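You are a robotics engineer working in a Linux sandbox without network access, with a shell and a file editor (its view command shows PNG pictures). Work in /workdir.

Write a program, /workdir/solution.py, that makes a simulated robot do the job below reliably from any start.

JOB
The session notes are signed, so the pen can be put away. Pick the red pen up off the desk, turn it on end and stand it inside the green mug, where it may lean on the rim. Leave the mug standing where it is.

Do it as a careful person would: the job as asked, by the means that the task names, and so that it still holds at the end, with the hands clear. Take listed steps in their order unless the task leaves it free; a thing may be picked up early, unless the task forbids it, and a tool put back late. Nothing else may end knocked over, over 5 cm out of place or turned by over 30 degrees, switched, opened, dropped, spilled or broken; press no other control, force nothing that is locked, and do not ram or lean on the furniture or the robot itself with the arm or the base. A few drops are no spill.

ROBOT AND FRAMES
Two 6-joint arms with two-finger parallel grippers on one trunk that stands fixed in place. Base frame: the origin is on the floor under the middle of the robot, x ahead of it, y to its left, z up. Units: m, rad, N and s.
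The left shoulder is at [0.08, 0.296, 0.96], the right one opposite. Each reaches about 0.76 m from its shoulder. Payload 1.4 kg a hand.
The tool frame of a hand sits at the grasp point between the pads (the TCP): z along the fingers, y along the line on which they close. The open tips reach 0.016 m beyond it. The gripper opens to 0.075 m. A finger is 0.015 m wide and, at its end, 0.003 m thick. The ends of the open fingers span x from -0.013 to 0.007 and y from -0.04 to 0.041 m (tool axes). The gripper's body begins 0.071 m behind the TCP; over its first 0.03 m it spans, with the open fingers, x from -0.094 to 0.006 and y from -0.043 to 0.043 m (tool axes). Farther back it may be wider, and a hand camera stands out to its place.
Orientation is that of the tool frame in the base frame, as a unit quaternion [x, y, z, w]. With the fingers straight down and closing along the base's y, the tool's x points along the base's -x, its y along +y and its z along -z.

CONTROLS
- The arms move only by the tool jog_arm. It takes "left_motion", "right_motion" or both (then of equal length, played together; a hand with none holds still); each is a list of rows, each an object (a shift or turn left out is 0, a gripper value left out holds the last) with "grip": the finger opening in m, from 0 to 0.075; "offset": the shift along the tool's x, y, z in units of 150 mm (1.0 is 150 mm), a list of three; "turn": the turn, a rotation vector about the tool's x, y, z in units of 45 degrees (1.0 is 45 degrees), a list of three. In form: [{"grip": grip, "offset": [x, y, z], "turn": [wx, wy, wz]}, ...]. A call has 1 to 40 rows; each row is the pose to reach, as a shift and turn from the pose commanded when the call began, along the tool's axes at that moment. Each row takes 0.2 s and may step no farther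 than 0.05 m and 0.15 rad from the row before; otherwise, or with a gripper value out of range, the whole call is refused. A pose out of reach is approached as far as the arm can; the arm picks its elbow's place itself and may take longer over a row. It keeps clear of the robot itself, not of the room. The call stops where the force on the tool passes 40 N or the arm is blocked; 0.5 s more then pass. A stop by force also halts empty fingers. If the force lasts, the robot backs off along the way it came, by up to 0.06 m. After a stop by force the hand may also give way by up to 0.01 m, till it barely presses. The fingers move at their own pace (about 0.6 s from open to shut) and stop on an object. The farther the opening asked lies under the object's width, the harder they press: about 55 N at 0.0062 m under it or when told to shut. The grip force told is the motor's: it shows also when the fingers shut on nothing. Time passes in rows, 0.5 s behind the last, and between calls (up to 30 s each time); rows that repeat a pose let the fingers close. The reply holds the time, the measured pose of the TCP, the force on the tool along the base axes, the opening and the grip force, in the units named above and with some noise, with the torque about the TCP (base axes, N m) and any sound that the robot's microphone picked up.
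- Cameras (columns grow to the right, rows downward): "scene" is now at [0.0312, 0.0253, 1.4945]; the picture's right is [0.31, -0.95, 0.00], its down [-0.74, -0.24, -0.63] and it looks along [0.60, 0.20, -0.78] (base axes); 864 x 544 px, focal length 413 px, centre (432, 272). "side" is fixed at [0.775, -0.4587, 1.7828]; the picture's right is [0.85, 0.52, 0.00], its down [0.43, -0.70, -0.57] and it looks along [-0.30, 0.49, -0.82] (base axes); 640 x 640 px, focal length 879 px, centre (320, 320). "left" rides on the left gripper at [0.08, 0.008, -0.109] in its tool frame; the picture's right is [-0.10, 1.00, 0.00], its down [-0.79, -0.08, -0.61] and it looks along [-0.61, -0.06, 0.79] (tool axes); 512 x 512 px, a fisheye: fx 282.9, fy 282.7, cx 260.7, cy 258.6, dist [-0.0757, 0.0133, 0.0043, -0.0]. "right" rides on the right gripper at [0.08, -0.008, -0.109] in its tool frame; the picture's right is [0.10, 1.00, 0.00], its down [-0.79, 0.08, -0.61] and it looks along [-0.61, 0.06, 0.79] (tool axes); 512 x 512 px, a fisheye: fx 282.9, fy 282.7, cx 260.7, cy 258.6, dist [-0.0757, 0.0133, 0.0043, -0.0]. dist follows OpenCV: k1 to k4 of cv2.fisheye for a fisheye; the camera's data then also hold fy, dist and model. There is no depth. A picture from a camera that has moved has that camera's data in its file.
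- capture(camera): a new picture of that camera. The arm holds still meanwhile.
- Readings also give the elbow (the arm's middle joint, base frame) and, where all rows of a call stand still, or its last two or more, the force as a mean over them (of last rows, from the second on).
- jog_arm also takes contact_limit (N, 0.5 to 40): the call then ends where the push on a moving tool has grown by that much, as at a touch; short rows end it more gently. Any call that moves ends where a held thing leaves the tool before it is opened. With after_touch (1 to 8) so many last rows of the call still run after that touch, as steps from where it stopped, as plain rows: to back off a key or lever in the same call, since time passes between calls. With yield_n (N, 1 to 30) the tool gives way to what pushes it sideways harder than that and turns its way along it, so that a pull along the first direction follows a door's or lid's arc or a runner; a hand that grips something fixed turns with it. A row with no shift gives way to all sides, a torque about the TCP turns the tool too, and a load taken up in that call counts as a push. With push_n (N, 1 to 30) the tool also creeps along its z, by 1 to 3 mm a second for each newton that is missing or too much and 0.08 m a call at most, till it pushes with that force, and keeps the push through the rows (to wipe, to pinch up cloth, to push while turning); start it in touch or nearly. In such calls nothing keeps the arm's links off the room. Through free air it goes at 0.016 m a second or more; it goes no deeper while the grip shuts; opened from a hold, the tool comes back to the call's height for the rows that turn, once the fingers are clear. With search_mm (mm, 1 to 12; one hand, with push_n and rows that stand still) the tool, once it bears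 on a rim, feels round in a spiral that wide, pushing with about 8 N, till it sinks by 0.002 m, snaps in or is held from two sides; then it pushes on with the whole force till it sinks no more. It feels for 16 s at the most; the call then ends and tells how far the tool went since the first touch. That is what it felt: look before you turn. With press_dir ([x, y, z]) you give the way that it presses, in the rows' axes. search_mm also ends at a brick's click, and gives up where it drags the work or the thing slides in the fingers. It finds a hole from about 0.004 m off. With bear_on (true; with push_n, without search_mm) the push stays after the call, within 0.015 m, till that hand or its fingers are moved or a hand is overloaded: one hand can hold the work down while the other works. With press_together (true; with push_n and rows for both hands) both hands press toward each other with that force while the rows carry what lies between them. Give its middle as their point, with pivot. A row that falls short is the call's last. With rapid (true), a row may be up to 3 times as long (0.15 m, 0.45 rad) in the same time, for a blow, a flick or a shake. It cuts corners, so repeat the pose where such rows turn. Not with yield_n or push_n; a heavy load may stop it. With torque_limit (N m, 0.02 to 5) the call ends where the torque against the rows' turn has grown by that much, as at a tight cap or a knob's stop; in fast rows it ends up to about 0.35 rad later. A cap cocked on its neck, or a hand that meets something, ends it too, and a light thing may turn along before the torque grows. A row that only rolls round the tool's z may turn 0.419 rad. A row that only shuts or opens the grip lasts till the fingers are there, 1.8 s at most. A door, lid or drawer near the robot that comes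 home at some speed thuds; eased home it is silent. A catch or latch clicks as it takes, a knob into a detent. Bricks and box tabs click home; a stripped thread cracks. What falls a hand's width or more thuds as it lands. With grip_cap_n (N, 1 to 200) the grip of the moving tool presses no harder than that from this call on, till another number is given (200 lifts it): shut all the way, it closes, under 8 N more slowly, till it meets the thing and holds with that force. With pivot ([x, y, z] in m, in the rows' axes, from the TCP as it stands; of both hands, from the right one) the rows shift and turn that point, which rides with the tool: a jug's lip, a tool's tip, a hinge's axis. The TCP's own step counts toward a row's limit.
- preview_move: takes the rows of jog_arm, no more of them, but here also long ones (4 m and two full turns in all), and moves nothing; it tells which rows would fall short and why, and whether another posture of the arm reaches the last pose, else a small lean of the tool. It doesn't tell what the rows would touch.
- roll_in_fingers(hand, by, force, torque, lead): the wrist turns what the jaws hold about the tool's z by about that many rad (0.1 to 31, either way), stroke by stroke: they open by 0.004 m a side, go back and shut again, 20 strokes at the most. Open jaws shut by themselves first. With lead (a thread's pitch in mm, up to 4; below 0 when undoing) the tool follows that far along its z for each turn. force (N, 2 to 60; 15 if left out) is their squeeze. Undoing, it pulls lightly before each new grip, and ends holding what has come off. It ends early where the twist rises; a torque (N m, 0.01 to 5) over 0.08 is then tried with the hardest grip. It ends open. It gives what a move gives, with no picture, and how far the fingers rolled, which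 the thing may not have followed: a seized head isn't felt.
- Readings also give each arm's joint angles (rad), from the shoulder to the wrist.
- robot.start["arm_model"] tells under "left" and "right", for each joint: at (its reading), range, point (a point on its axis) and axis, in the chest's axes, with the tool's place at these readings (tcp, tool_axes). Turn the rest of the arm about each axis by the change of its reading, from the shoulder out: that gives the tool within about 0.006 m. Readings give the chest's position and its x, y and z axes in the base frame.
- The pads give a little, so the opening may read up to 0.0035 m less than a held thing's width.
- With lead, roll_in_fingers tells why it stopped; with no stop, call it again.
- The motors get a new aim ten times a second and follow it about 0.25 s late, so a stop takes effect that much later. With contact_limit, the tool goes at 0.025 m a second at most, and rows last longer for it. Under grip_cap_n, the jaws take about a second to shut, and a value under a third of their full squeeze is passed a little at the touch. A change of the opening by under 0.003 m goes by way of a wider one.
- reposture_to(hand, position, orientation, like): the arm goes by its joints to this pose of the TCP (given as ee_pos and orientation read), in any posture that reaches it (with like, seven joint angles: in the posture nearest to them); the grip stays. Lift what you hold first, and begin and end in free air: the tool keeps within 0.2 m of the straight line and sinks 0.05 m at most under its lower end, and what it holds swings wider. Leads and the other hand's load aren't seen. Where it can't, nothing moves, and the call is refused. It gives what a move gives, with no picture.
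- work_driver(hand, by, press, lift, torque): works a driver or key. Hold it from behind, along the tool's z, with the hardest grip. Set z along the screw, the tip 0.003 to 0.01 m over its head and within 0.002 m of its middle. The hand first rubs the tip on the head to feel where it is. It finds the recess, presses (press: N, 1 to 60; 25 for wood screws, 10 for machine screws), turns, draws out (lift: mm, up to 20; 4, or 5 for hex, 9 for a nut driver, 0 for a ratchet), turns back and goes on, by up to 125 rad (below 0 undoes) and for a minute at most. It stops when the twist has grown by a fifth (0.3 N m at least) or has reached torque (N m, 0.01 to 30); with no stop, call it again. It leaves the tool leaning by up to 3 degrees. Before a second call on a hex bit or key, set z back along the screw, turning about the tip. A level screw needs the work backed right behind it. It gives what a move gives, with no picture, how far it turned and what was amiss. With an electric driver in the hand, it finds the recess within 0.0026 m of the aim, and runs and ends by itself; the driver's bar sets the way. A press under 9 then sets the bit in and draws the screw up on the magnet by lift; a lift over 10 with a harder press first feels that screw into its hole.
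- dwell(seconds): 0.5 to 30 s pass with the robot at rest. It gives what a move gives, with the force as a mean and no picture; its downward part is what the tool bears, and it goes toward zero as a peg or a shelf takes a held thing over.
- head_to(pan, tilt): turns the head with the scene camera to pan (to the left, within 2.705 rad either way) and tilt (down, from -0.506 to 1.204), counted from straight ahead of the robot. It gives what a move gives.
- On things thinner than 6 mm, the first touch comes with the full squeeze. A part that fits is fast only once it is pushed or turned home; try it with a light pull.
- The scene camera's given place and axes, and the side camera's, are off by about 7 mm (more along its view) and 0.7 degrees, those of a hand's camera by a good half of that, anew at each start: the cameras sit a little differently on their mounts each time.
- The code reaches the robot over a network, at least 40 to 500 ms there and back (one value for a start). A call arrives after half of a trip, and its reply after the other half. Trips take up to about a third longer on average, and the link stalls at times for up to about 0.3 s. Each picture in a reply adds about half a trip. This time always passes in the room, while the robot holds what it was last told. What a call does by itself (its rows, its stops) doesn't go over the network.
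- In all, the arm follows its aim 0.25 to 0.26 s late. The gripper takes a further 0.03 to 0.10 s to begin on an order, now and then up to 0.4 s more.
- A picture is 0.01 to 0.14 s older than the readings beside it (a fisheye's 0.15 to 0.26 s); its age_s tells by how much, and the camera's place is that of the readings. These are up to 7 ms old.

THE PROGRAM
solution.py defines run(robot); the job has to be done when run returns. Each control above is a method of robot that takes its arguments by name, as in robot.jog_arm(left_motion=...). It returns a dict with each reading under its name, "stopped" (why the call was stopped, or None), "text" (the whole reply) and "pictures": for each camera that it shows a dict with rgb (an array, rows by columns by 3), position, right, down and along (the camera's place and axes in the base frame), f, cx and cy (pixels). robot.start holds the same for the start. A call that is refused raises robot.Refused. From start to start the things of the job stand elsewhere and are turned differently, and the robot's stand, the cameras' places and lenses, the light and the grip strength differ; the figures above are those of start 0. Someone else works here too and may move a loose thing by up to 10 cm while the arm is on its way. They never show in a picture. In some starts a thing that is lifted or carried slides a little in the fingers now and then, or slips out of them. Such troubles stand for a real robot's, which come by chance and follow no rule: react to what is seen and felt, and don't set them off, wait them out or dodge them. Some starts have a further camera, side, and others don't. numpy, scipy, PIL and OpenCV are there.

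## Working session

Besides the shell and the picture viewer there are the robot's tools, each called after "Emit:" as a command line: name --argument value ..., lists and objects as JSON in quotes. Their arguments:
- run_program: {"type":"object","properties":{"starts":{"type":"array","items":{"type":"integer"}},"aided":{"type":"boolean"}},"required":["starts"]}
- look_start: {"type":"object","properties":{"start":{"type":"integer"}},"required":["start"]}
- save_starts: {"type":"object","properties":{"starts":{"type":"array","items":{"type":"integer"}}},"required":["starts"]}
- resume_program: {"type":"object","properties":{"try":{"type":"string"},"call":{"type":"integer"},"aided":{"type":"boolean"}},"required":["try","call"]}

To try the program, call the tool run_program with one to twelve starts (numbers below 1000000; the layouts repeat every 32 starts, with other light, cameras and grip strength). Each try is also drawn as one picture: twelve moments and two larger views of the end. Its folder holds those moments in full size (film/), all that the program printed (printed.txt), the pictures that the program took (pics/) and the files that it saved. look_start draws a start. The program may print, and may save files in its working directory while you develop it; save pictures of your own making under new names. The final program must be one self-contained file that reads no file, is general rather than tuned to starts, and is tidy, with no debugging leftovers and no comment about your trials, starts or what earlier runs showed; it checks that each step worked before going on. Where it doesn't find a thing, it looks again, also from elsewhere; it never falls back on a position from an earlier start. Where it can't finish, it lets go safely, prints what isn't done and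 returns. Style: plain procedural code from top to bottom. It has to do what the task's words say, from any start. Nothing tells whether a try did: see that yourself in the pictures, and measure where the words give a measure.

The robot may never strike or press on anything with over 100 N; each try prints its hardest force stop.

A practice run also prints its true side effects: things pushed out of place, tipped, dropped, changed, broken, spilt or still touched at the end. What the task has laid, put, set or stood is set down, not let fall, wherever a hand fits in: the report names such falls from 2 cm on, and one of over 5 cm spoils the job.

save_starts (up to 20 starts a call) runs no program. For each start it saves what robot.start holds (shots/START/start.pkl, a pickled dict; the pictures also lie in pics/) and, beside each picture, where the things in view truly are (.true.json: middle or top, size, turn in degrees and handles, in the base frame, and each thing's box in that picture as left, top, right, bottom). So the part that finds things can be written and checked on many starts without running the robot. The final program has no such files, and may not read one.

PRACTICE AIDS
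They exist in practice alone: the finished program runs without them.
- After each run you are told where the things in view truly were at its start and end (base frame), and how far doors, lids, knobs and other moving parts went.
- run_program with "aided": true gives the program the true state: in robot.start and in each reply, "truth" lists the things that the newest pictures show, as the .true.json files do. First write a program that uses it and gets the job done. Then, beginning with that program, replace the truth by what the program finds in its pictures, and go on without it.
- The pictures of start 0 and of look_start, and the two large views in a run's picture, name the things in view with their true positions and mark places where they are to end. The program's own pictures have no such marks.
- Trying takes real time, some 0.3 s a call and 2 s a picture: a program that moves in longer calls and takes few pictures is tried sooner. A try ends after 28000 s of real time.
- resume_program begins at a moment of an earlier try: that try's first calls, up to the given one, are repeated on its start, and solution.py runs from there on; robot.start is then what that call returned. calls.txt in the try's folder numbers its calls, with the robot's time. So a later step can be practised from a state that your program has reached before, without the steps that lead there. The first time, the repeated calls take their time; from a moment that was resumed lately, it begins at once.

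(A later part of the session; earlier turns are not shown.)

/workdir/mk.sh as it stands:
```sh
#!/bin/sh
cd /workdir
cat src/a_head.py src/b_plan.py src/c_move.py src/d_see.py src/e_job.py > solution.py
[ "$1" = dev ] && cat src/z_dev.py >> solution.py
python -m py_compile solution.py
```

View /workdir/pics/a.png

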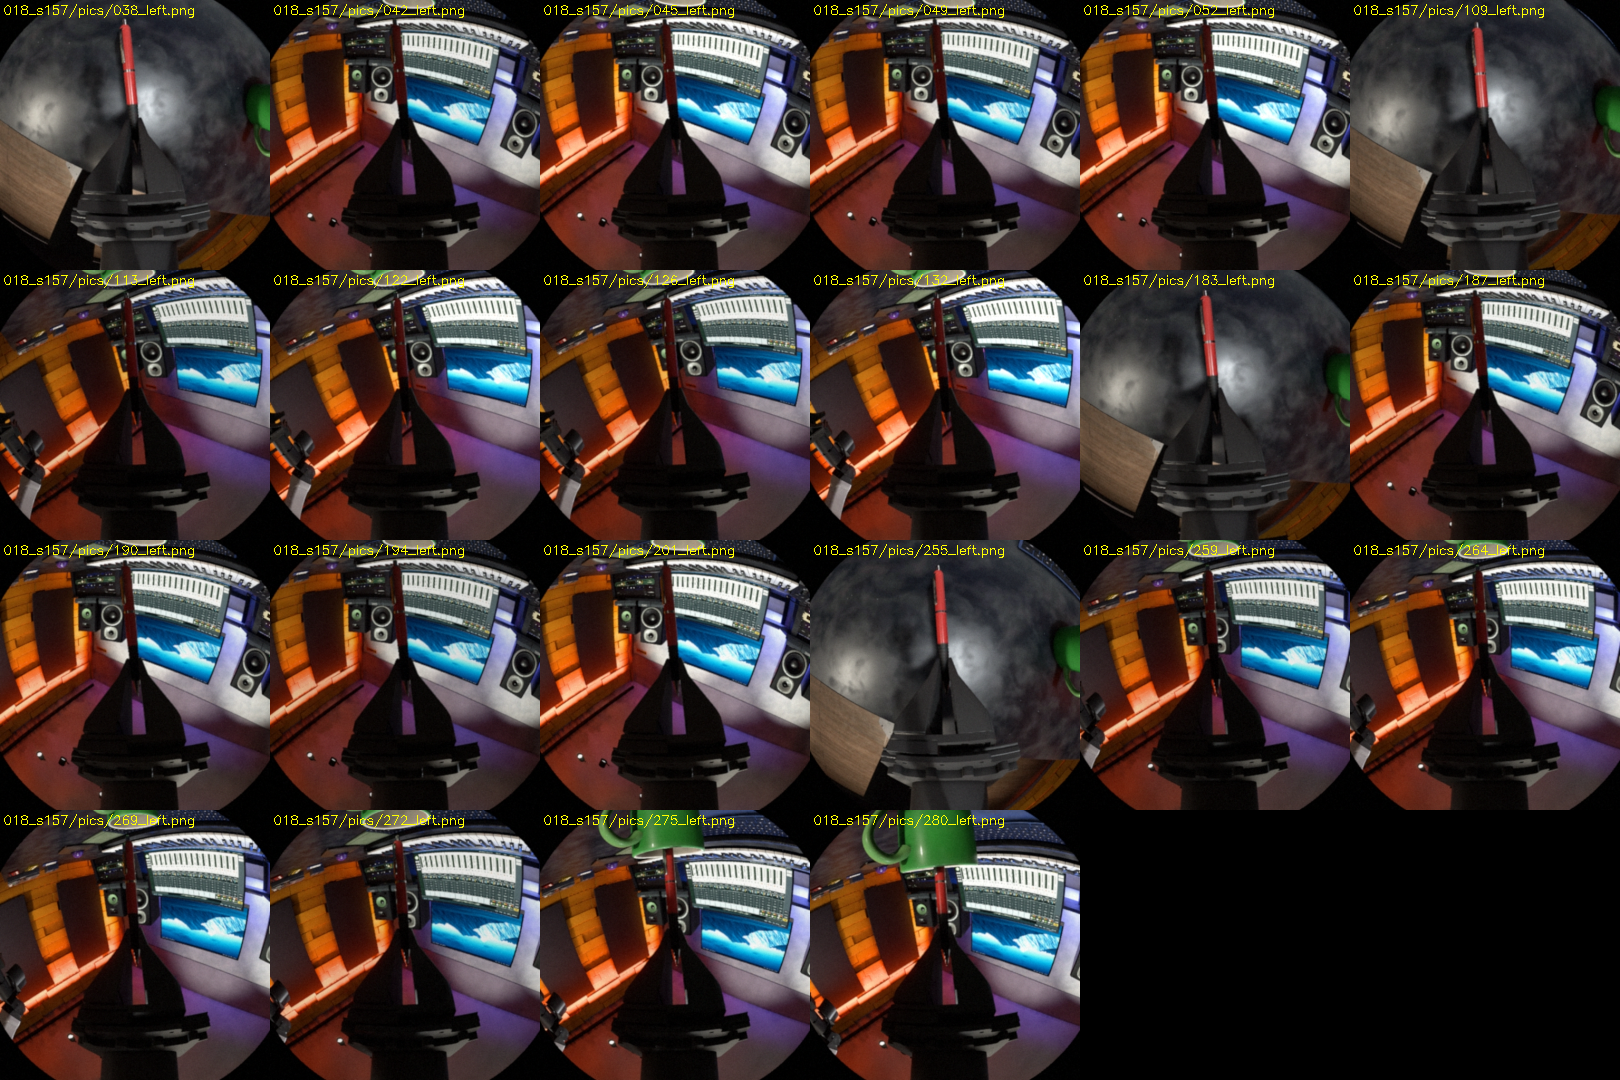

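```bash
cd /workdir && cat > scn.py <<'E'
import sys,glob,cv2,numpy as np
rows=[]
for d in sys.argv[1:]:
    ims=[]
    for f in sorted(glob.glob(d+'/pics/*_scene.png'))[1:8]:
        im=cv2.imread(f)[150:330,300:560]
        im=np.clip((im/255.)**0.7*255,0,255).astype(np.uint8).copy()
        cv2.putText(im,d[-3:]+' '+f.split('/')[-1][:3],(3,14),0,0.45,(0,255,255),1);ims.append(im)
    while len(ims)<7: ims.append(ims[0]*0)
    rows.append(np.hstack(ims))
cv2.imwrite('pics/a.png',np.vstack(rows))
E
python scn.py runs/018_start152 runs/018_start154 runs/018_start153 runs/017_start145 runs/017_start146 runs/017_start144
```

```text
(no output)
```

View /workdir/pics/a.png

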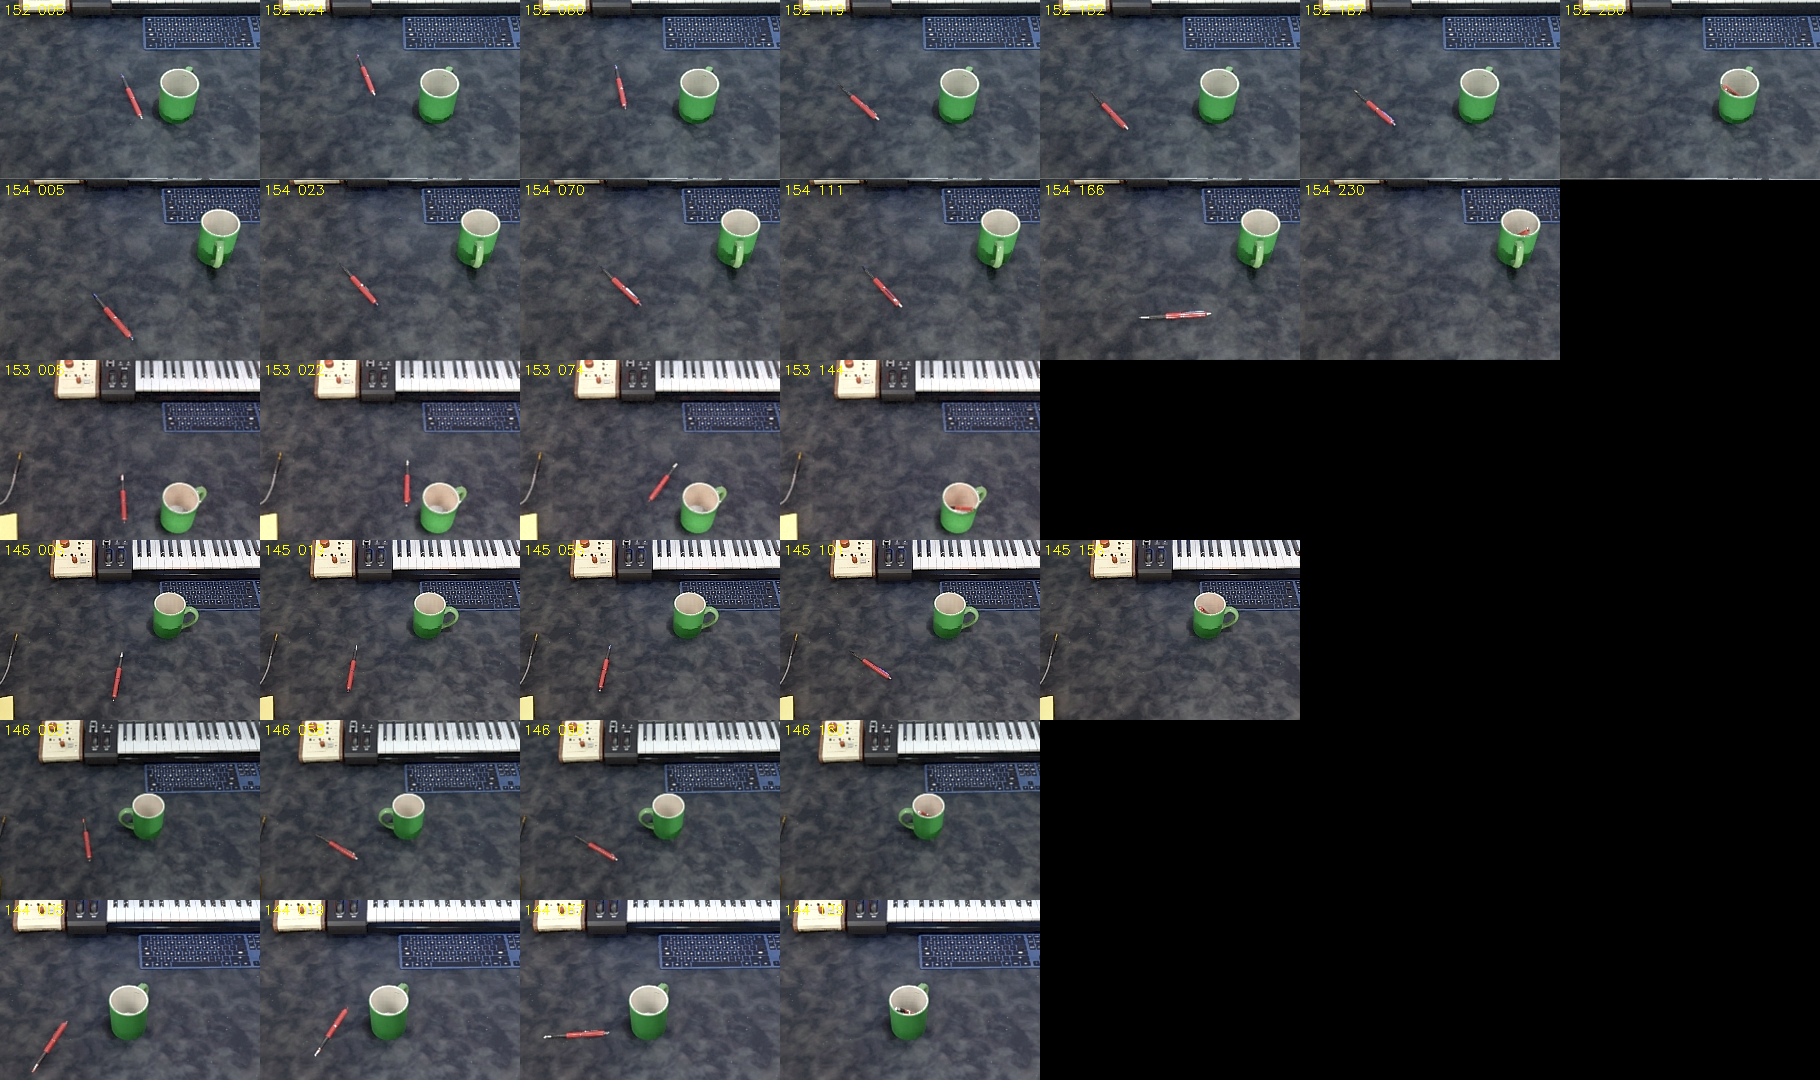

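```bash
cd /workdir && cp -r src src_v4 && ./mk.sh dev && tail -3 solution.py | cut -c1-100
```

```text
    finally:
        sys.stdout = out
    print(open('log.txt').read().splitlines()[-1], 'rounds', open('log.txt').read().count('> hover_o
```

Emit:
run_program --starts '[159,154,152,145,146,153]' --aided true

```text
start 159: the program ran to its end; ended at 143 s after 100 calls; force stops 0; side effects: none; picture: runs/019_start159/film.png
truly, at the start (base frame, m): pen middle [0.607, 0.026, 0.765], turned -26.0 degrees; mug top [0.611, -0.113, 0.767], turned -179.0 degrees; sticky notes middle [0.45, 0.36, 0.765], turned -78.0 degrees; headphone lead middle [0.535, 0.542, 0.765]; mug middle [0.593, -0.113, 0.807], turned -179.0 degrees; headphone plug middle [0.652, 0.36, 0.767], turned -90.0 degrees
truly, at the end (base frame, m): pen middle [0.604, -0.107, 0.825], turned -15.0 degrees; mug top [0.611, -0.113, 0.767], turned -179.0 degrees; sticky notes middle [0.45, 0.36, 0.765], turned -78.0 degrees; headphone lead middle [0.535, 0.542, 0.765]; headphone plug middle [0.652, 0.36, 0.767], turned -90.0 degrees
truly, parts that move: control key slides from 0 (shut) to 1 (open) mm: -0 at the start, -0 to -0 on the way, -0 at the end; shift key slides from 0 (shut) to 1 (open) mm: -0 at the start, -0 to -0 on the way, -0 at the end; caps key slides from 0 (shut) to 1 (open) mm: -0 at the start, -0 to -0 on the way, -0 at the end; space bar slides from 0 (shut) to 1 (open) mm: -0 at the start, -0 to -0 on the way, -0 at the end; bass c key turns from 0 (shut) to 3 (open) degrees: -0 at the start, -0 to -0 on the way, -0 at the end; modulation wheel turns from -35 (shut) to 35 (open) degrees: -35 at the start, -35 to -35 on the way, -35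 at the end; bass d key turns from 0 (shut) to 3 (open) degrees: -0 at the start, -0 to -0 on the way, -0 at the end; pitch bend wheel turns from 0 (shut) to 35 (open) degrees: -0 at the start, -0 to -0 on the way, -0 at the end
The pen stands in the mug. rounds 3

start 154: the program ran to its end; ended at 356 s after 238 calls; force stops 0; side effects: none; picture: runs/019_start154/film.png
truly, at the start (base frame, m): pen middle [0.514, 0.034, 0.765], turned 37.0 degrees; mug top [0.68, -0.188, 0.767], turned 175.0 degrees; sticky notes middle [0.45, 0.31, 0.765], turned -78.0 degrees; mug middle [0.662, -0.186, 0.807], turned 175.0 degrees; headphone plug middle [0.652, 0.31, 0.767], turned -90.0 degrees
truly, at the end (base frame, m): pen middle [0.701, -0.2, 0.836], turned 131.0 degrees; sticky notes middle [0.45, 0.31, 0.765], turned -78.0 degrees; headphone lead middle [0.535, 0.492, 0.765]; headphone plug middle [0.652, 0.31, 0.767], turned -90.0 degrees
truly, parts that move: control key slides from 0 (shut) to 1 (open) mm: -0 at the start, -0 to -0 on the way, -0 at the end; fn key slides from 0 (shut) to 1 (open) mm: -0 at the start, -0 to -0 on the way, -0 at the end; alt key slides from 0 (shut) to 1 (open) mm: -0 at the start, -0 to -0 on the way, -0 at the end; shift key slides from 0 (shut) to 1 (open) mm: -0 at the start, -0 to -0 on the way, -0 at the end; letter z key slides from 0 (shut) to 1 (open) mm: -0 at the start, -0 to -0 on the way, -0 at the end; letter x key slides from 0 (shut) to 1 (open) mm: -0 at the start, -0 to -0 on the way, -0 at the end; caps key slides from 0 (shut) to 1 (open) mm: -0 at the start, -0 to -0 on the way, -0 at the end; letter c key slides from 0 (shut) to 1 (open) mm: -0 at the start, -0 to -0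 on the way, -0 at the end
The pen stands in the mug. rounds 4

start 152: the program ran to its end; ended at 131 s after 106 calls; force stops 0; side effects: none; picture: runs/019_start152/film.png
truly, at the start (base frame, m): pen middle [0.623, -0.003, 0.765], turned 20.0 degrees; mug top [0.582, -0.102, 0.767], turned -26.0 degrees; mug middle [0.598, -0.11, 0.807], turned -26.0 degrees; sticky notes middle [0.45, 0.36, 0.765], turned -78.0 degrees
truly, at the end (base frame, m): pen middle [0.575, -0.096, 0.825], turned -54.0 degrees; mug top [0.582, -0.102, 0.767], turned -26.0 degrees; sticky notes middle [0.45, 0.36, 0.765], turned -78.0 degrees; headphone lead middle [0.535, 0.542, 0.765]; headphone plug middle [0.652, 0.36, 0.767], turned -90.0 degrees
truly, parts that move: control key slides from 0 (shut) to 1 (open) mm: -0 at the start, -0 to -0 on the way, -0 at the end; fn key slides from 0 (shut) to 1 (open) mm: -0 at the start, -0 to -0 on the way, -0 at the end; shift key slides from 0 (shut) to 1 (open) mm: -0 at the start, -0 to -0 on the way, -0 at the end; alt key slides from 0 (shut) to 1 (open) mm: -0 at the start, -0 to -0 on the way, -0 at the end; letter z key slides from 0 (shut) to 1 (open) mm: -0 at the start, -0 to -0 on the way, -0 at the end; caps key slides from 0 (shut) to 1 (open) mm: -0 at the start, -0 to -0 on the way, -0 at the end; letter x key slides from 0 (shut) to 1 (open) mm: -0 at the start, -0 to -0 on the way, -0 at the end; letter a key slides from 0 (shut) to 1 (open) mm: -0 at the start, -0 to -0 on the way, -0 at the end
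The pen stands in the mug. rounds 2

start 145: the program ran to its end; ended at 98 s after 61 calls; force stops 0; side effects: none; picture: runs/019_start145/film.png
truly, at the start (base frame, m): pen middle [0.505, 0.034, 0.765], turned -7.0 degrees; mug top [0.659, -0.094, 0.767], turned -97.0 degrees; sticky notes middle [0.4, 0.31, 0.765], turned -78.0 degrees; mug middle [0.657, -0.112, 0.807], turned -97.0 degrees; headphone plug middle [0.602, 0.31, 0.767], turned -90.0 degrees; space bar middle [0.734, -0.224, 0.767], slid to -0.0 (shut 0.0, open 0.001); alt key middle [0.733, -0.149, 0.767], slid to -0.0 (shut 0.0, open 0.001); fn key middle [0.733, -0.126, 0.767], slid to -0.0 (shut 0.0, open 0.001)
truly, at the end (base frame, m): pen middle [0.656, -0.105, 0.826], turned 28.0 degrees; mug top [0.659, -0.094, 0.767], turned -97.0 degrees; sticky notes middle [0.4, 0.31, 0.765], turned -78.0 degrees; headphone lead middle [0.485, 0.492, 0.765]; headphone plug middle [0.602, 0.31, 0.767], turned -90.0 degrees; wired headphones middle [0.717, 0.51, 0.794], turned -90.0 degrees
truly, parts that move: space bar slides from 0 (shut) to 1 (open) mm: -0 at the start, -0 to -0 on the way, -0 at the end; alt key slides from 0 (shut) to 1 (open) mm: -0 at the start, -0 to -0 on the way, -0 at the end; fn key slides from 0 (shut) to 1 (open) mm: -0 at the start, -0 to -0 on the way, -0 at the end; control key slides from 0 (shut) to 1 (open) mm: -0 at the start, -0 to -0 on the way, -0 at the end; escape key slides from 0 (shut) to 1 (open) mm: -0 at the start, -0 to -0 on the way, -0 at the end; bass c key turns from 0 (shut) to 3 (open) degrees: -0 at the start, -0 to -0 on the way, -0 at the end; modulation wheel turns from -35 (shut) to 35 (open) degrees: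 -35 at the start, -35 to -35 on the way, -35 at the end; pitch bend wheel turns from 0 (shut) to 35 (open) degrees: -0 at the start, -0 to -0 on the way, -0 at the end
The pen stands in the mug. rounds 1

start 146: the program ran to its end; ended at 169 s after 113 calls; force stops 0; side effects: none; picture: runs/019_start146/film.png
truly, at the start (base frame, m): pen middle [0.559, 0.125, 0.765], turned 11.0 degrees; mug top [0.593, -0.035, 0.767], turned 95.0 degrees; sticky notes middle [0.4, 0.36, 0.765], turned -78.0 degrees; mug middle [0.592, -0.017, 0.807], turned 95.0 degrees; headphone plug middle [0.601, 0.36, 0.767], turned -90.0 degrees
truly, at the end (base frame, m): pen middle [0.588, -0.029, 0.826], turned -29.0 degrees; mug top [0.593, -0.035, 0.767], turned 95.0 degrees; sticky notes middle [0.4, 0.36, 0.765], turned -78.0 degrees; headphone lead middle [0.485, 0.542, 0.765]; headphone plug middle [0.601, 0.36, 0.767], turned -90.0 degrees
truly, parts that move: control key slides from 0 (shut) to 1 (open) mm: -0 at the start, -0 to -0 on the way, -0 at the end; fn key slides from 0 (shut) to 1 (open) mm: -0 at the start, -0 to -0 on the way, -0 at the end; shift key slides from 0 (shut) to 1 (open) mm: -0 at the start, -0 to -0 on the way, -0 at the end; caps key slides from 0 (shut) to 1 (open) mm: -0 at the start, -0 to -0 on the way, -0 at the end; alt key slides from 0 (shut) to 1 (open) mm: -0 at the start, -0 to -0 on the way, -0 at the end; letter z key slides from 0 (shut) to 1 (open) mm: -0 at the start, -0 to -0 on the way, -0 at the end; tab key slides from 0 (shut) to 1 (open) mm: -0 at the start, -0 to -0 on the way, -0 at the end; letter a key slides from 0 (shut) to 1 (open) mm: -0 at the start, -0 to -0 on the way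, -0 at the end
The pen stands in the mug. rounds 3

start 153: the program ran to its end; ended at 122 s after 99 calls; force stops 0; side effects: none; picture: runs/019_start153/film.png
truly, at the start (base frame, m): pen middle [0.496, 0.026, 0.765], turned 4.0 degrees; mug top [0.44, -0.101, 0.767], turned -56.0 degrees; mug middle [0.45, -0.116, 0.807], turned -56.0 degrees; sticky notes middle [0.4, 0.31, 0.765], turned -78.0 degrees; headphone plug middle [0.602, 0.31, 0.767], turned -90.0 degrees; headphone lead middle [0.485, 0.492, 0.765]
truly, at the end (base frame, m): pen middle [0.442, -0.113, 0.825], turned 57.0 degrees; mug top [0.44, -0.101, 0.767], turned -56.0 degrees; sticky notes middle [0.4, 0.31, 0.765], turned -78.0 degrees; headphone lead middle [0.485, 0.492, 0.765]; headphone plug middle [0.602, 0.31, 0.767], turned -90.0 degrees; mug middle [0.45, -0.116, 0.807], turned -56.0 degrees; wired headphones middle [0.717, 0.51, 0.794], turned -90.0 degrees
truly, parts that move: control key slides from 0 (shut) to 1 (open) mm: -0 at the start, -0 to -0 on the way, -0 at the end; shift key slides from 0 (shut) to 1 (open) mm: -0 at the start, -0 to -0 on the way, -0 at the end; caps key slides from 0 (shut) to 1 (open) mm: -0 at the start, -0 to -0 on the way, -0 at the end; tab key slides from 0 (shut) to 1 (open) mm: -0 at the start, -0 to -0 on the way, -0 at the end; space bar slides from 0 (shut) to 1 (open) mm: -0 at the start, -0 to -0 on the way, -0 at the end; escape key slides from 0 (shut) to 1 (open) mm: -0 at the start, -0 to -0 on the way, -0 at the end; bass c key turns from 0 (shut) to 3 (open) degrees: -0 at the start, -0 to -0 on the way, -0 at the end; modulation wheel turns from -35 (shut) to 35 (open) degrees: -35 at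 the start, -35 to -35 on the way, -35 at the end
The pen stands in the mug. rounds 2
```

```bash
cd /workdir && cat summ.py && python summ.py runs/019* | cut -c1-400
```

```text
import sys,re,glob
for d in sys.argv[1:]:
    L=open(d+'/log.txt').read().splitlines();s=d[5:]+': '
    for l in L:
        t=l.strip()
        if t.startswith('- plan_grasp'):
            m=re.search(r'hand=(.)\w+ end=(\S+) slant=(\S+) cant=(\S+) skew=(\S+) hold=([^ }]+)',t);s+='[%s%s] '%(' '.join(m.groups()) if m else 'NONE',' LAY' if 'move=' in t else '')
        elif t.startswith('STOP'): s+='STOP(%s) '%t[5:75]
        elif t.startswith('- touch_down'): s+='t%s%s '%(t[13],t.split()[-1])
        elif t.startswith('- free_length'): s+='L%s '%t.split()[2]
        elif t.startswith('- pen_shows'): s+='m%s '%t.split()[2][0]
        elif t.startswith('- follow_pen False'): s+='lost '
        elif t.startswith('<') and t.split()[2] in('False','None') and t.split()[1]!='lay_down': s+='FAIL:%s '%t.split()[1]
        elif t.startswith('- find_mug None') : s+='nomug '
        elif t.startswith(('- travel False','- approach False','- rise False')): s+=t[2:16]+' '
    print(s,'=>',L[-1][:28])
019_start145: [r 1 -58 0 -12 0.043] tT5.5 tT-1.4 L0.118 L0.116 tT-2.5 mT  => The pen stands in the mug.
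019_start146: [l 1 77 0 0 0.04 LAY] lost FAIL:pick_up [l 1 57 0 0 0.04 LAY] tT-2.6 tT-0.1 tT-1.7 mF [l 1 -64 0 0 0.043] tT-6.4 tT-0.4 L0.119 L0.12 tT-4.7 mT  => The pen stands in the mug.
019_start152: [l 1 51 12 -15 0 LAY] tT3.3 tT-2.4 tT4.3 mF [l 1 -58 0 -12 0.043] nomug tT4.7 tT-0.3 L0.109 L0.108 tT-4.3 mT  => The pen stands in the mug.
019_start153: [l 1 77 0 0 0.04 LAY] tT-0.9 tT-0.6 tT-1.3 mF [r 1 -58 -6 0 0.043] tT3.7 tT-0.1 L0.117 L0.116 tT-2.9 mT  => The pen stands in the mug.
019_start154: [r 1 65 0 0 0.04 LAY] tT0.4 tT-0.4 STOP(right stopped in row 2 (right hand): the held thing left the tool; the) approach False rise False rig FAIL:pick_up mF [r 1 57 0 0 0 LAY] tT0.3 tT-0.4 tT-6.5 mF [r 1 -58 0 0 0.043] tT1.8 tT-1.0 L0.112 L0.109 FAIL:enter_mug L0.109 FAIL:enter_mug L0.11 FAIL:enter_mug FAIL:stand_in_mug tT0.4 mF [r 1 -58 0 0 0.043] tT2.3 tT-0.8 L0.111 L0.109 tT-1.4 
019_start159: [l 1 65 0 0 0.04 LAY] lost FAIL:pick_up [l 1 65 0 0 0.04 LAY] tT0.5 tT-0.2 tT1.7 mF [l 1 -70 0 0 0.043] nomug tT-0.7 tT-0.1 L0.118 L0.116 tT-2.2 mT  => The pen stands in the mug.
```

```bash
cd /workdir && grep -v "find_pen\|fit_misread\|add_sighting" runs/019_start154/log.txt | cut -c1-210 | head -150
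```

```text
 > survey
   LOOK 1 scene  TRUE pen [0.514, 0.034, 0.765] yaw 37.0 tilt 0 z [0.76, 0.77] mug [ 0.68  -0.188]
   - find_mug {place=[ 0.69  -0.181  0.76 ] handles=2} 
 < survey on the desk 
 > hover_over_pen
   - plan_grasp {hand=right end=1 slant=65 cant=0 skew=0 hold=0.04 move=[-0.025 -0.025  0.   ] new_way=[-0.125  0.992  0.   ]} 
   - set_grip None right at [ 0.28  -0.449  0.98 ] aim [ 0. -1.  0.] F [-0.9, 1.6, -1.7] w 0.0338
   - travel True right at [ 0.464 -0.001  0.894] aim [-1.  2. -4.] F [-5.6, -4.4, -1.0] w 0.0338
   LOOK 2 right  TRUE pen [0.514, 0.034, 0.765] yaw 37.0 tilt 0 z [0.76, 0.77] mug [ 0.681 -0.188]
   - find_mug {place=[ 0.726 -0.172  0.76 ] handles=3} 
   - check_layout True 
 < hover_over_pen {hand=right end=1 slant=65 cant=0 skew=0 hold=0.04 move=[-0.025 -0.025  0.   ] new_way=[-0.125  0.992  0.   ]} 
 > pick_up
   - travel True right at [0.49  0.037 0.85 ] aim [-2.  0. -5.] F [1.5, 1.1, 0.4] w 0.0338
   LOOK 3 right  TRUE pen [0.514, 0.034, 0.765] yaw 37.0 tilt 0 z [0.76, 0.77] mug [ 0.681 -0.188]
   - follow_pen True 
   LOOK 4 right  TRUE pen [0.514, 0.034, 0.765] yaw 37.0 tilt 0 z [0.76, 0.77] mug [ 0.681 -0.188]
   - follow_pen True 
   - touch_down True right at [0.48  0.038 0.788] aim [ -2.  -1. -12.] F [-2.4, -2.9, 3.7] w 0.0338 off [-0. -0.] above nominal 0.4
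   LOOK 5 right  TRUE pen [0.514, 0.034, 0.765] yaw 37.0 tilt 0 z [0.76, 0.77] mug [ 0.681 -0.188]
   - follow_pen True 
   - set_grip None right at [0.48  0.038 0.788] aim [ -2.  -1. -11.] F [-0.9, -1.3, 3.7] w 0.0182
   - touch_down True right at [0.48  0.038 0.787] aim [ -2.  -1. -14.] F [1.0, 0.2, 4.8] w 0.0182 off [0. 0.] above nominal -0.4
   - set_grip None right at [0.482 0.038 0.787] aim [ -3.  -1. -14.] F [-2.4, -2.6, 5.1] w 0.011
   STOP right stopped in row 2 (right hand): the held thing left the tool; the commanded pose is now the measured one [0.478 0.035 0.809] [0.6, -0.3, 0.4]
   - approach False right at [0.478 0.035 0.809] aim [0. 0. 0.] F [0.6, -0.3, 0.4] w 0.0
   - rise False right at [0.478 0.035 0.809] aim [0. 0. 0.] F [0.6, -0.3, 0.4] w 0.0
 < pick_up False 
 - set_grip None right at [0.477 0.035 0.809] aim [1. 1. 1.] F [-2.6, -2.7, 1.1] w 0.0338
 > survey
   - rise True right at [0.478 0.034 0.873] aim [ 1.  3. 15.] F [-4.0, -3.6, -2.0] w 0.0338
   LOOK 6 scene  TRUE pen [0.505, 0.028, 0.766] yaw 36.0 tilt 36 z [0.758, 0.773] mug [ 0.68  -0.188]
   - find_mug {place=[ 0.69  -0.181  0.76 ] handles=2} 
   - pen_shows_in_mouth False 
 < survey on the desk 
 > hover_over_pen
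   - plan_grasp {hand=right end=1 slant=57 cant=0 skew=0 hold=0 move=[ 0.    -0.035  0.   ] new_way=[-0.081  0.997  0.   ]} 
   - set_grip None right at [ 0.28  -0.45   0.982] aim [-0. -0. -2.] F [-2.4, 2.5, -2.1] w 0.0338
   - travel True right at [0.476 0.008 0.889] aim [ 0.  5. -0.] F [-9.5, -5.8, -1.4] w 0.0338
   LOOK 7 right  TRUE pen [0.505, 0.028, 0.766] yaw 36.0 tilt 36 z [0.758, 0.773] mug [ 0.681 -0.188]
   - find_mug {place=[ 0.733 -0.176  0.76 ] handles=2} 
   - check_layout True 
 < hover_over_pen {hand=right end=1 slant=57 cant=0 skew=0 hold=0 move=[ 0.    -0.035  0.   ] new_way=[-0.081  0.997  0.   ]} 
 > pick_up
   - travel True right at [0.509 0.05  0.849] aim [-2.  3. -2.] F [-5.7, -5.7, 0.0] w 0.0338
   LOOK 8 right  TRUE pen [0.505, 0.028, 0.766] yaw 36.0 tilt 36 z [0.758, 0.773] mug [ 0.681 -0.188]
   - follow_pen True 
   LOOK 9 right  TRUE pen [0.505, 0.028, 0.766] yaw 36.0 tilt 36 z [0.758, 0.773] mug [ 0.681 -0.188]
   - follow_pen True 
   - touch_down True right at [0.502 0.054 0.794] aim [-2. -3. -6.] F [1.3, 1.7, 3.0] w 0.0338 off [3. 2.] above nominal 0.3
   LOOK 10 right  TRUE pen [0.505, 0.028, 0.766] yaw 36.0 tilt 36 z [0.758, 0.773] mug [ 0.681 -0.188]
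   - follow_pen True 
   - set_grip None right at [0.503 0.053 0.793] aim [-3. -2. -6.] F [2.8, 2.0, 3.4] w 0.0182
   - touch_down True right at [0.503 0.053 0.793] aim [ -3.  -2. -12.] F [2.0, 1.0, 5.6] w 0.0182 off [0. 0.] above nominal -0.4
   - set_grip None right at [0.504 0.053 0.793] aim [ -4.  -2. -12.] F [-1.9, -1.7, 4.5] w 0.0087
   - rise True right at [0.506 0.054 0.836] aim [ 4.  5. 17.] F [2.2, 1.8, -2.2] w 0.0087
 < pick_up True 
 > lay_down
   - travel True right at [0.504 0.015 0.831] aim [ 1. -1.  1.] F [-1.4, 0.3, -0.8] w 0.0087
   - touch_down True right at [0.506 0.014 0.785] aim [ 2.  0. -1.] F [-4.6, -2.0, 1.7] w 0.0087 off [1. 0.] above nominal -6.5
   - set_grip None right at [0.5   0.013 0.786] aim [ 8.  1. -2.] F [-5.9, -2.5, 2.2] w 0.0338
 < lay_down None 
 > survey
   - rise True right at [0.505 0.015 0.874] aim [ 3. -0. -0.] F [-12.2, -6.0, -2.4] w 0.0338
   LOOK 11 scene  TRUE pen [0.505, -0.009, 0.765] yaw 93.0 tilt 0 z [0.76, 0.77] mug [ 0.68  -0.188]
   - find_mug {place=[ 0.69  -0.181  0.76 ] handles=2} 
   - pen_shows_in_mouth False 
 < survey on the desk 
 > hover_over_pen
   - plan_grasp {hand=right end=1 slant=-58 cant=0 skew=0 hold=0.043} 
   - set_grip None right at [ 0.278 -0.448  0.978] aim [ 2. -2.  2.] F [-3.3, 1.8, -0.7] w 0.0338
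   - travel True right at [ 0.512 -0.052  0.889] aim [1. 2. 1.] F [-11.0, -1.5, -0.5] w 0.0338
   LOOK 12 right  TRUE pen [0.505, -0.009, 0.765] yaw 93.0 tilt 0 z [0.76, 0.77] mug [ 0.681 -0.188]
   - find_mug {place=[ 0.705 -0.191  0.76 ] handles=4} 
   - check_layout True 
 < hover_over_pen {hand=right end=1 slant=-58 cant=0 skew=0 hold=0.043} 
 > pick_up
   - travel True right at [ 0.518 -0.046  0.835] aim [-1.  4. -1.] F [-8.2, -1.5, 1.1] w 0.0338
   LOOK 13 right  TRUE pen [0.505, -0.009, 0.765] yaw 93.0 tilt 0 z [0.76, 0.77] mug [ 0.681 -0.188]
   - follow_pen True 
   LOOK 14 right  TRUE pen [0.505, -0.009, 0.765] yaw 93.0 tilt 0 z [0.76, 0.77] mug [ 0.681 -0.188]
   - follow_pen True 
   - touch_down True right at [ 0.504 -0.043  0.782] aim [ 1.  0. -6.] F [-7.0, -1.5, 3.0] w 0.0338 off [2. 1.] above nominal 1.8
   LOOK 15 right  TRUE pen [0.505, -0.009, 0.765] yaw 93.0 tilt 0 z [0.76, 0.77] mug [ 0.681 -0.188]
   - follow_pen True 
   - set_grip None right at [ 0.507 -0.042  0.782] aim [-2. -0. -5.] F [-2.0, -1.2, 2.3] w 0.0179
   - touch_down True right at [ 0.506 -0.042  0.781] aim [ -2.  -0. -12.] F [-1.8, -2.3, 4.0] w 0.0179 off [-1.  0.] above nominal -1.0
   - set_grip None right at [ 0.507 -0.042  0.78 ] aim [ -2.  -0. -11.] F [-4.4, -2.4, 4.8] w 0.0087
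   - rise True right at [ 0.508 -0.042  0.818] aim [ 5.  3. 16.] F [-0.8, -0.5, -1.9] w 0.0087
 < pick_up True 
 > stand_in_mug
   LOOK 16 right  TRUE pen [0.509, -0.009, 0.802] yaw 94.0 tilt 38 z [0.793, 0.81] mug [ 0.681 -0.188]
   - barrel_in_hand (-0.022 0.062) 
   - free_length 0.112 
   > face_mug
     - travel True right at [ 0.589 -0.192  1.005] aim [-2. -1. 11.] F [4.8, 1.0, 0.6] w 0.0087
     LOOK 17 right  TRUE pen [0.6, -0.197, 0.93] yaw 179.0 tilt 86 z [0.859, 1.002] mug [ 0.681 -0.188]
     - barrel_in_hand (0.001 0.059) 
     - free_length 0.109 
     - find_mug {place=[ 0.69  -0.183  0.803] handles=9} 
   < face_mug (R 0.109) 
   > enter_mug
     LOOK 18 right  TRUE pen [0.688, -0.189, 0.959] yaw 177.0 tilt 86 z [0.888, 1.031] mug [ 0.681 -0.188]
     - fit_mug ([ 0.691 -0.186  0.803] (0.6127 0.6068) (0.0002665 0.00357)) 
     LOOK 19 right  TRUE pen [0.689, -0.189, 0.917] yaw 177.0 tilt 86 z [0.846, 0.988] mug [ 0.681 -0.188]
     - fit_mug ([ 0.69  -0.184  0.793] (0.9196 0.578) (0.0017 0.003131)) 
     LOOK 20 right  TRUE pen [0.69, -0.189, 0.887] yaw 177.0 tilt 86 z [0.816, 0.959] mug [ 0.681 -0.188]
     - fit_mug ([ 0.684 -0.184  0.79 ] (0.9423 0.5713) (0.00326 0.002795)) 
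     - pen_enters_mug False 
   < enter_mug False 
   - rise True right at [ 0.681 -0.185  1.027] aim [ 1. -2. -1.] F [-8.9, -2.9, -3.0] w 0.0087
   > face_mug
     - travel True right at [ 0.594 -0.2    1.02 ] aim [-2. -2. 11.] F [6.5, 1.0, 1.5] w 0.0087
     LOOK 21 right  TRUE pen [0.603, -0.203, 0.945] yaw 179.0 tilt 85 z [0.874, 1.016] mug [ 0.681 -0.188]
     - barrel_in_hand (4.163e-17 0.059) 
     - free_length 0.109 
     - find_mug {place=[ 0.693 -0.184  0.802] handles=1} 
   < face_mug (R 0.109) 
   > enter_mug
     LOOK 22 right  TRUE pen [0.69, -0.19, 0.96] yaw 178.0 tilt 86 z [0.889, 1.031] mug [ 0.681 -0.188]
     - fit_mug ([ 0.693 -0.186  0.802] (0.6116 0.5957) (0.0001827 0.003519)) 
     LOOK 23 right  TRUE pen [0.692, -0.191, 0.916] yaw 178.0 tilt 86 z [0.845, 0.988] mug [ 0.681 -0.188]
     - fit_mug ([ 0.69  -0.184  0.793] (0.9132 0.5723) (0.001593 0.003284)) 
     LOOK 24 right  TRUE pen [0.688, -0.191, 0.883] yaw 178.0 tilt 86 z [0.812, 0.954] mug [ 0.681 -0.188]
     - fit_mug ([ 0.684 -0.182  0.793] (0.9436 0.5611) (0.003663 0.00265)) 
     - pen_enters_mug False 
   < enter_mug False 
   - rise True right at [ 0.679 -0.186  1.023] aim [-0. -1. -0.] F [-7.6, -1.5, -2.2] w 0.0087
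   > face_mug
     - travel True right at [ 0.595 -0.198  1.023] aim [-2.  1. 10.] F [5.2, 0.4, 0.9] w 0.0087
     LOOK 25 right  TRUE pen [0.604, -0.205, 0.948] yaw -180.0 tilt 85 z [0.877, 1.02] mug [ 0.681 -0.188]
     - barrel_in_hand (4.163e-17 0.06) 
     - free_length 0.11 
     - find_mug {place=[ 0.693 -0.182  0.802] handles=1} 
   < face_mug (R 0.11) 
   > enter_mug
     LOOK 26 right  TRUE pen [0.689, -0.189, 0.951] yaw 180.0 tilt 85 z [0.88, 1.023] mug [ 0.681 -0.188]
     - fit_mug ([ 0.691 -0.184  0.802] (0.634 0.5487) (0.0004333 0.003681)) 
     LOOK 27 right  TRUE pen [0.691, -0.19, 0.919] yaw 179.0 tilt 85 z [0.847, 0.99] mug [ 0.681 -0.188]
     - fit_mug ([ 0.69  -0.183  0.793] (0.9137 0.6106) (0.001503 0.003304)) 
     LOOK 28 right  TRUE pen [0.69, -0.19, 0.885] yaw 179.0 tilt 85 z [0.814, 0.957] mug [ 0.681 -0.188]
     - fit_mug ([ 0.684 -0.182  0.792] (0.9412 0.5689) (0.003402 0.002794)) 
     - pen_enters_mug False 
   < enter_mug False 
   - rise True right at [ 0.682 -0.183  1.033] aim [-1. -0. -8.] F [-0.2, -0.6, 1.5] w 0.0087
 < stand_in_mug False 
 > lay_down
   - travel True right at [ 0.504 -0.048  0.821] aim [-3.  3. -1.] F [0.0, -0.6, 0.9] w 0.0087
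   - touch_down True right at [ 0.5   -0.044  0.781] aim [-1.  2. -2.] F [-3.8, -0.8, 1.3] w 0.0087 off [-1.  1.] above nominal 0.4
   - set_grip None right at [ 0.495 -0.045  0.782] aim [ 4.  2. -4.] F [-5.8, -1.8, 2.6] w 0.0338
```

```bash
cd /workdir && cat > solution.py <<'E'
import numpy as np
from scipy.spatial.transform import Rotation
def run(robot):
    s = robot.start
    r = robot.capture(camera="left")
    for k in ("left_ee_pos", "left_orientation", "left_grip_width", "left_finger_force"):
        print(k, r[k])
    print(Rotation.from_quat(r["left_orientation"]).as_matrix().round(2).tolist())
    print([t for t in r.get("truth", []) if t["name"] == "pen"])
E
```

```text
(no output)
```

Emit:
resume_program --try "018_start159" --call 79 --aided true

```text
start 159: the program crashed; ended at 105 s after 1 calls; force stops 0; side effects: pen is still touched; picture: runs/020_start159/film.png
truly, at the start (base frame, m): pen middle [0.607, 0.026, 0.765], turned -26.0 degrees; mug top [0.611, -0.113, 0.767], turned -179.0 degrees; sticky notes middle [0.45, 0.36, 0.765], turned -78.0 degrees; headphone lead middle [0.535, 0.542, 0.765]; mug middle [0.593, -0.113, 0.807], turned -179.0 degrees; headphone plug middle [0.652, 0.36, 0.767], turned -90.0 degrees
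truly, at the end (base frame, m): pen middle [0.558, 0.082, 0.805], turned -88.0 degrees; mug top [0.611, -0.113, 0.767], turned -179.0 degrees; mug middle [0.593, -0.113, 0.807], turned -179.0 degrees; headphone plug middle [0.652, 0.36, 0.767], turned -90.0 degrees; sticky notes middle [0.45, 0.36, 0.765], turned -78.0 degrees; control key middle [0.783, -0.051, 0.767], slid to -0.0 (shut 0.0, open 0.001); fn key middle [0.783, -0.076, 0.767], slid to -0.0 (shut 0.0, open 0.001); shift key middle [0.801, -0.057, 0.767], slid to -0.0 (shut 0.0, open 0.001); caps key middle [0.819, -0.053, 0.768], slid to -0.0 (shut 0.0, open 0.001); alt key middle [0.783, -0.099, 0.767], slid to -0.0 (shut 0.0, open 0.001); letter z key middle [0.801, -0.087, 0.767], slid to -0.0 (shut 0.0, open 0.001); tab key middle [0.837, -0.05, 0.769], slid to -0.0 (shut 0.0, open 0.001); space bar middle [0.784, -0.174, 0.767], slid to -0.0 (shut 0.0, open 0.001); pitch bend wheel middle [0.941, 0.12, 0.81], turned to -0.0 degrees (shut 0.0, open 35.0); modulation wheel middle [0.941, 0.084, 0.81], turned to -35.0 degrees (shut -35.0, open 35.0); remote talk button middle [0.938, 0.198, 0.805], slid to -0.0 (shut 0.0, open 0.002)
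truly, parts that move: control key slides from 0 (shut) to 1 (open) mm: -0 at the start, -0 to -0 on the way, -0 at the end; fn key slides from 0 (shut) to 1 (open) mm: -0 at the start, -0 to -0 on the way, -0 at the end; shift key slides from 0 (shut) to 1 (open) mm: -0 at the start, -0 to -0 on the way, -0 at the end; caps key slides from 0 (shut) to 1 (open) mm: -0 at the start, -0 to -0 on the way, -0 at the end; tab key slides from 0 (shut) to 1 (open) mm: -0 at the start, -0 to -0 on the way, -0 at the end; space bar slides from 0 (shut) to 1 (open) mm: -0 at the start, -0 to -0 on the way, -0 at the end; escape key slides from 0 (shut) to 1 (open) mm: -0 at the start, -0 to -0 on the way, -0 at the end; bass c key turns from 0 (shut) to 3 (open) degrees: -0 at the start, -0 to -0 on the way, -0 at the end
Traceback (most recent call last):
  File "solution.py", line 7, in run
    print(k, r[k])
             ~^^^
KeyError: 'left_ee_pos'
```

Emit:
resume_program --try "018_start159" --call 81 --aided true

```text
start 159: the program crashed; ended at 111 s after 1 calls; force stops 0; side effects: pen is still touched; picture: runs/021_start159/film.png
truly, at the start (base frame, m): pen middle [0.607, 0.026, 0.765], turned -26.0 degrees; mug top [0.611, -0.113, 0.767], turned -179.0 degrees; sticky notes middle [0.45, 0.36, 0.765], turned -78.0 degrees; headphone lead middle [0.535, 0.542, 0.765]; mug middle [0.593, -0.113, 0.807], turned -179.0 degrees; headphone plug middle [0.652, 0.36, 0.767], turned -90.0 degrees
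truly, at the end (base frame, m): pen middle [0.565, -0.077, 0.953], turned -28.0 degrees; mug top [0.611, -0.113, 0.767], turned -179.0 degrees; mug middle [0.593, -0.113, 0.807], turned -179.0 degrees; control key middle [0.783, -0.051, 0.767], slid to -0.0 (shut 0.0, open 0.001); fn key middle [0.783, -0.076, 0.767], slid to -0.0 (shut 0.0, open 0.001); alt key middle [0.783, -0.099, 0.767], slid to -0.0 (shut 0.0, open 0.001); shift key middle [0.801, -0.057, 0.767], slid to -0.0 (shut 0.0, open 0.001); letter z key middle [0.801, -0.087, 0.767], slid to -0.0 (shut 0.0, open 0.001); letter x key middle [0.802, -0.105, 0.767], slid to -0.0 (shut 0.0, open 0.001); letter c key middle [0.802, -0.123, 0.767], slid to -0.0 (shut 0.0, open 0.001); space bar middle [0.784, -0.174, 0.767], slid to -0.0 (shut 0.0, open 0.001); letter v key middle [0.802, -0.142, 0.767], slid to -0.0 (shut 0.0, open 0.001); caps key middle [0.819, -0.053, 0.768], slid to -0.0 (shut 0.0, open 0.001); letter a key middle [0.82, -0.078, 0.768], slid to -0.0 (shut 0.0, open 0.001); letter b key middle [0.802, -0.16, 0.767], slid to -0.0 (shut 0.0, open 0.001); letter s key middle [0.82, -0.096, 0.768], slid to -0.0 (shut 0.0, open 0.001)
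truly, parts that move: control key slides from 0 (shut) to 1 (open) mm: -0 at the start, -0 to -0 on the way, -0 at the end; fn key slides from 0 (shut) to 1 (open) mm: -0 at the start, -0 to -0 on the way, -0 at the end; shift key slides from 0 (shut) to 1 (open) mm: -0 at the start, -0 to -0 on the way, -0 at the end; caps key slides from 0 (shut) to 1 (open) mm: -0 at the start, -0 to -0 on the way, -0 at the end; alt key slides from 0 (shut) to 1 (open) mm: -0 at the start, -0 to -0 on the way, -0 at the end; tab key slides from 0 (shut) to 1 (open) mm: -0 at the start, -0 to -0 on the way, -0 at the end; space bar slides from 0 (shut) to 1 (open) mm: -0 at the start, -0 to -0 on the way, -0 at the end; pitch bend wheel turns from 0 (shut) to 35 (open) degrees: -0 at the start, -0 to -0 on the way, -0 at the end
Traceback (most recent call last):
  File "solution.py", line 7, in run
    print(k, r[k])
             ~^^^
KeyError: 'left_ee_pos'
```

```bash
cd /workdir && cp final_v1.py solution.py && ls runs | tail -3
```

```text
019_start159
020_start159
021_start159
```

```bash
cd /workdir && cat > solution.py <<'E'
import numpy as np
from scipy.spatial.transform import Rotation
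def run(robot):
    d = robot.dwell(seconds=0.5)
    r = robot.capture(camera="left")
    for k in ("left_ee_pos", "left_orientation", "left_grip_width", "left_finger_force"):
        print(k, d[k])
    print(Rotation.from_quat(d["left_orientation"]).as_matrix().round(2).tolist())
    print([t for t in r.get("truth", []) if t["name"] == "pen"])
E
python - <<'E'
import cv2,numpy as np
P='/workdir/runs/018_start159/pics/'
ims=[]
for n in ('087','096','099','208','217','220'):
    im=cv2.imread(P+n+'_left.png')[0:320,180:340]
    im=np.clip((im/255.)**0.5*255,0,255).astype(np.uint8)
    im=cv2.resize(im,None,fx=2,fy=2,interpolation=cv2.INTER_CUBIC);cv2.putText(im,n,(3,14),0,0.5,(0,255,255),1);ims.append(im)
cv2.imwrite('/workdir/pics/a.png',np.hstack(ims))
E
```

```text
(no output)
```

Emit:
resume_program --try "018_start159" --call 81 --aided true

```text
start 159: the program ran to its end; ended at 113 s after 2 calls; force stops 0; side effects: pen is still touched; picture: runs/022_start159/film.png
truly, at the start (base frame, m): pen middle [0.607, 0.026, 0.765], turned -26.0 degrees; mug top [0.611, -0.113, 0.767], turned -179.0 degrees; sticky notes middle [0.45, 0.36, 0.765], turned -78.0 degrees; headphone lead middle [0.535, 0.542, 0.765]; mug middle [0.593, -0.113, 0.807], turned -179.0 degrees; headphone plug middle [0.652, 0.36, 0.767], turned -90.0 degrees
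truly, at the end (base frame, m): pen middle [0.565, -0.077, 0.953], turned -28.0 degrees; mug top [0.611, -0.113, 0.767], turned -179.0 degrees; mug middle [0.593, -0.113, 0.807], turned -179.0 degrees; control key middle [0.783, -0.051, 0.767], slid to -0.0 (shut 0.0, open 0.001); fn key middle [0.783, -0.076, 0.767], slid to -0.0 (shut 0.0, open 0.001); alt key middle [0.783, -0.099, 0.767], slid to -0.0 (shut 0.0, open 0.001); shift key middle [0.801, -0.057, 0.767], slid to -0.0 (shut 0.0, open 0.001); letter z key middle [0.801, -0.087, 0.767], slid to -0.0 (shut 0.0, open 0.001); letter x key middle [0.802, -0.105, 0.767], slid to -0.0 (shut 0.0, open 0.001); letter c key middle [0.802, -0.123, 0.767], slid to -0.0 (shut 0.0, open 0.001); space bar middle [0.784, -0.174, 0.767], slid to -0.0 (shut 0.0, open 0.001); letter v key middle [0.802, -0.142, 0.767], slid to -0.0 (shut 0.0, open 0.001); caps key middle [0.819, -0.053, 0.768], slid to -0.0 (shut 0.0, open 0.001); letter a key middle [0.82, -0.078, 0.768], slid to -0.0 (shut 0.0, open 0.001); letter b key middle [0.802, -0.16, 0.767], slid to -0.0 (shut 0.0, open 0.001); letter s key middle [0.82, -0.096, 0.768], slid to -0.0 (shut 0.0, open 0.001)
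truly, parts that move: control key slides from 0 (shut) to 1 (open) mm: -0 at the start, -0 to -0 on the way, -0 at the end; fn key slides from 0 (shut) to 1 (open) mm: -0 at the start, -0 to -0 on the way, -0 at the end; shift key slides from 0 (shut) to 1 (open) mm: -0 at the start, -0 to -0 on the way, -0 at the end; caps key slides from 0 (shut) to 1 (open) mm: -0 at the start, -0 to -0 on the way, -0 at the end; alt key slides from 0 (shut) to 1 (open) mm: -0 at the start, -0 to -0 on the way, -0 at the end; tab key slides from 0 (shut) to 1 (open) mm: -0 at the start, -0 to -0 on the way, -0 at the end; space bar slides from 0 (shut) to 1 (open) mm: -0 at the start, -0 to -0 on the way, -0 at the end; pitch bend wheel turns from 0 (shut) to 35 (open) degrees: -0 at the start, -0 to -0 on the way, -0 at the end
left_ee_pos [0.5368, -0.0614, 1.0028]
left_orientation [0.245, 0.787, -0.172, 0.539]
left_grip_width 0.0091
left_finger_force 28.6
[[-0.3, 0.57, 0.76], [0.2, 0.82, -0.54], [-0.93, -0.01, -0.36]]
[{'name': 'pen', 'centre': [0.565, -0.077, 0.953], 'size': [0.142, 0.012, 0.01], 'yaw': -28.0, 'tilt': 109, 'foot_top_z': [0.885, 1.022]}]
```

```bash
cd /workdir && cp final_v1.py solution.py
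```

```text
(no output)
```

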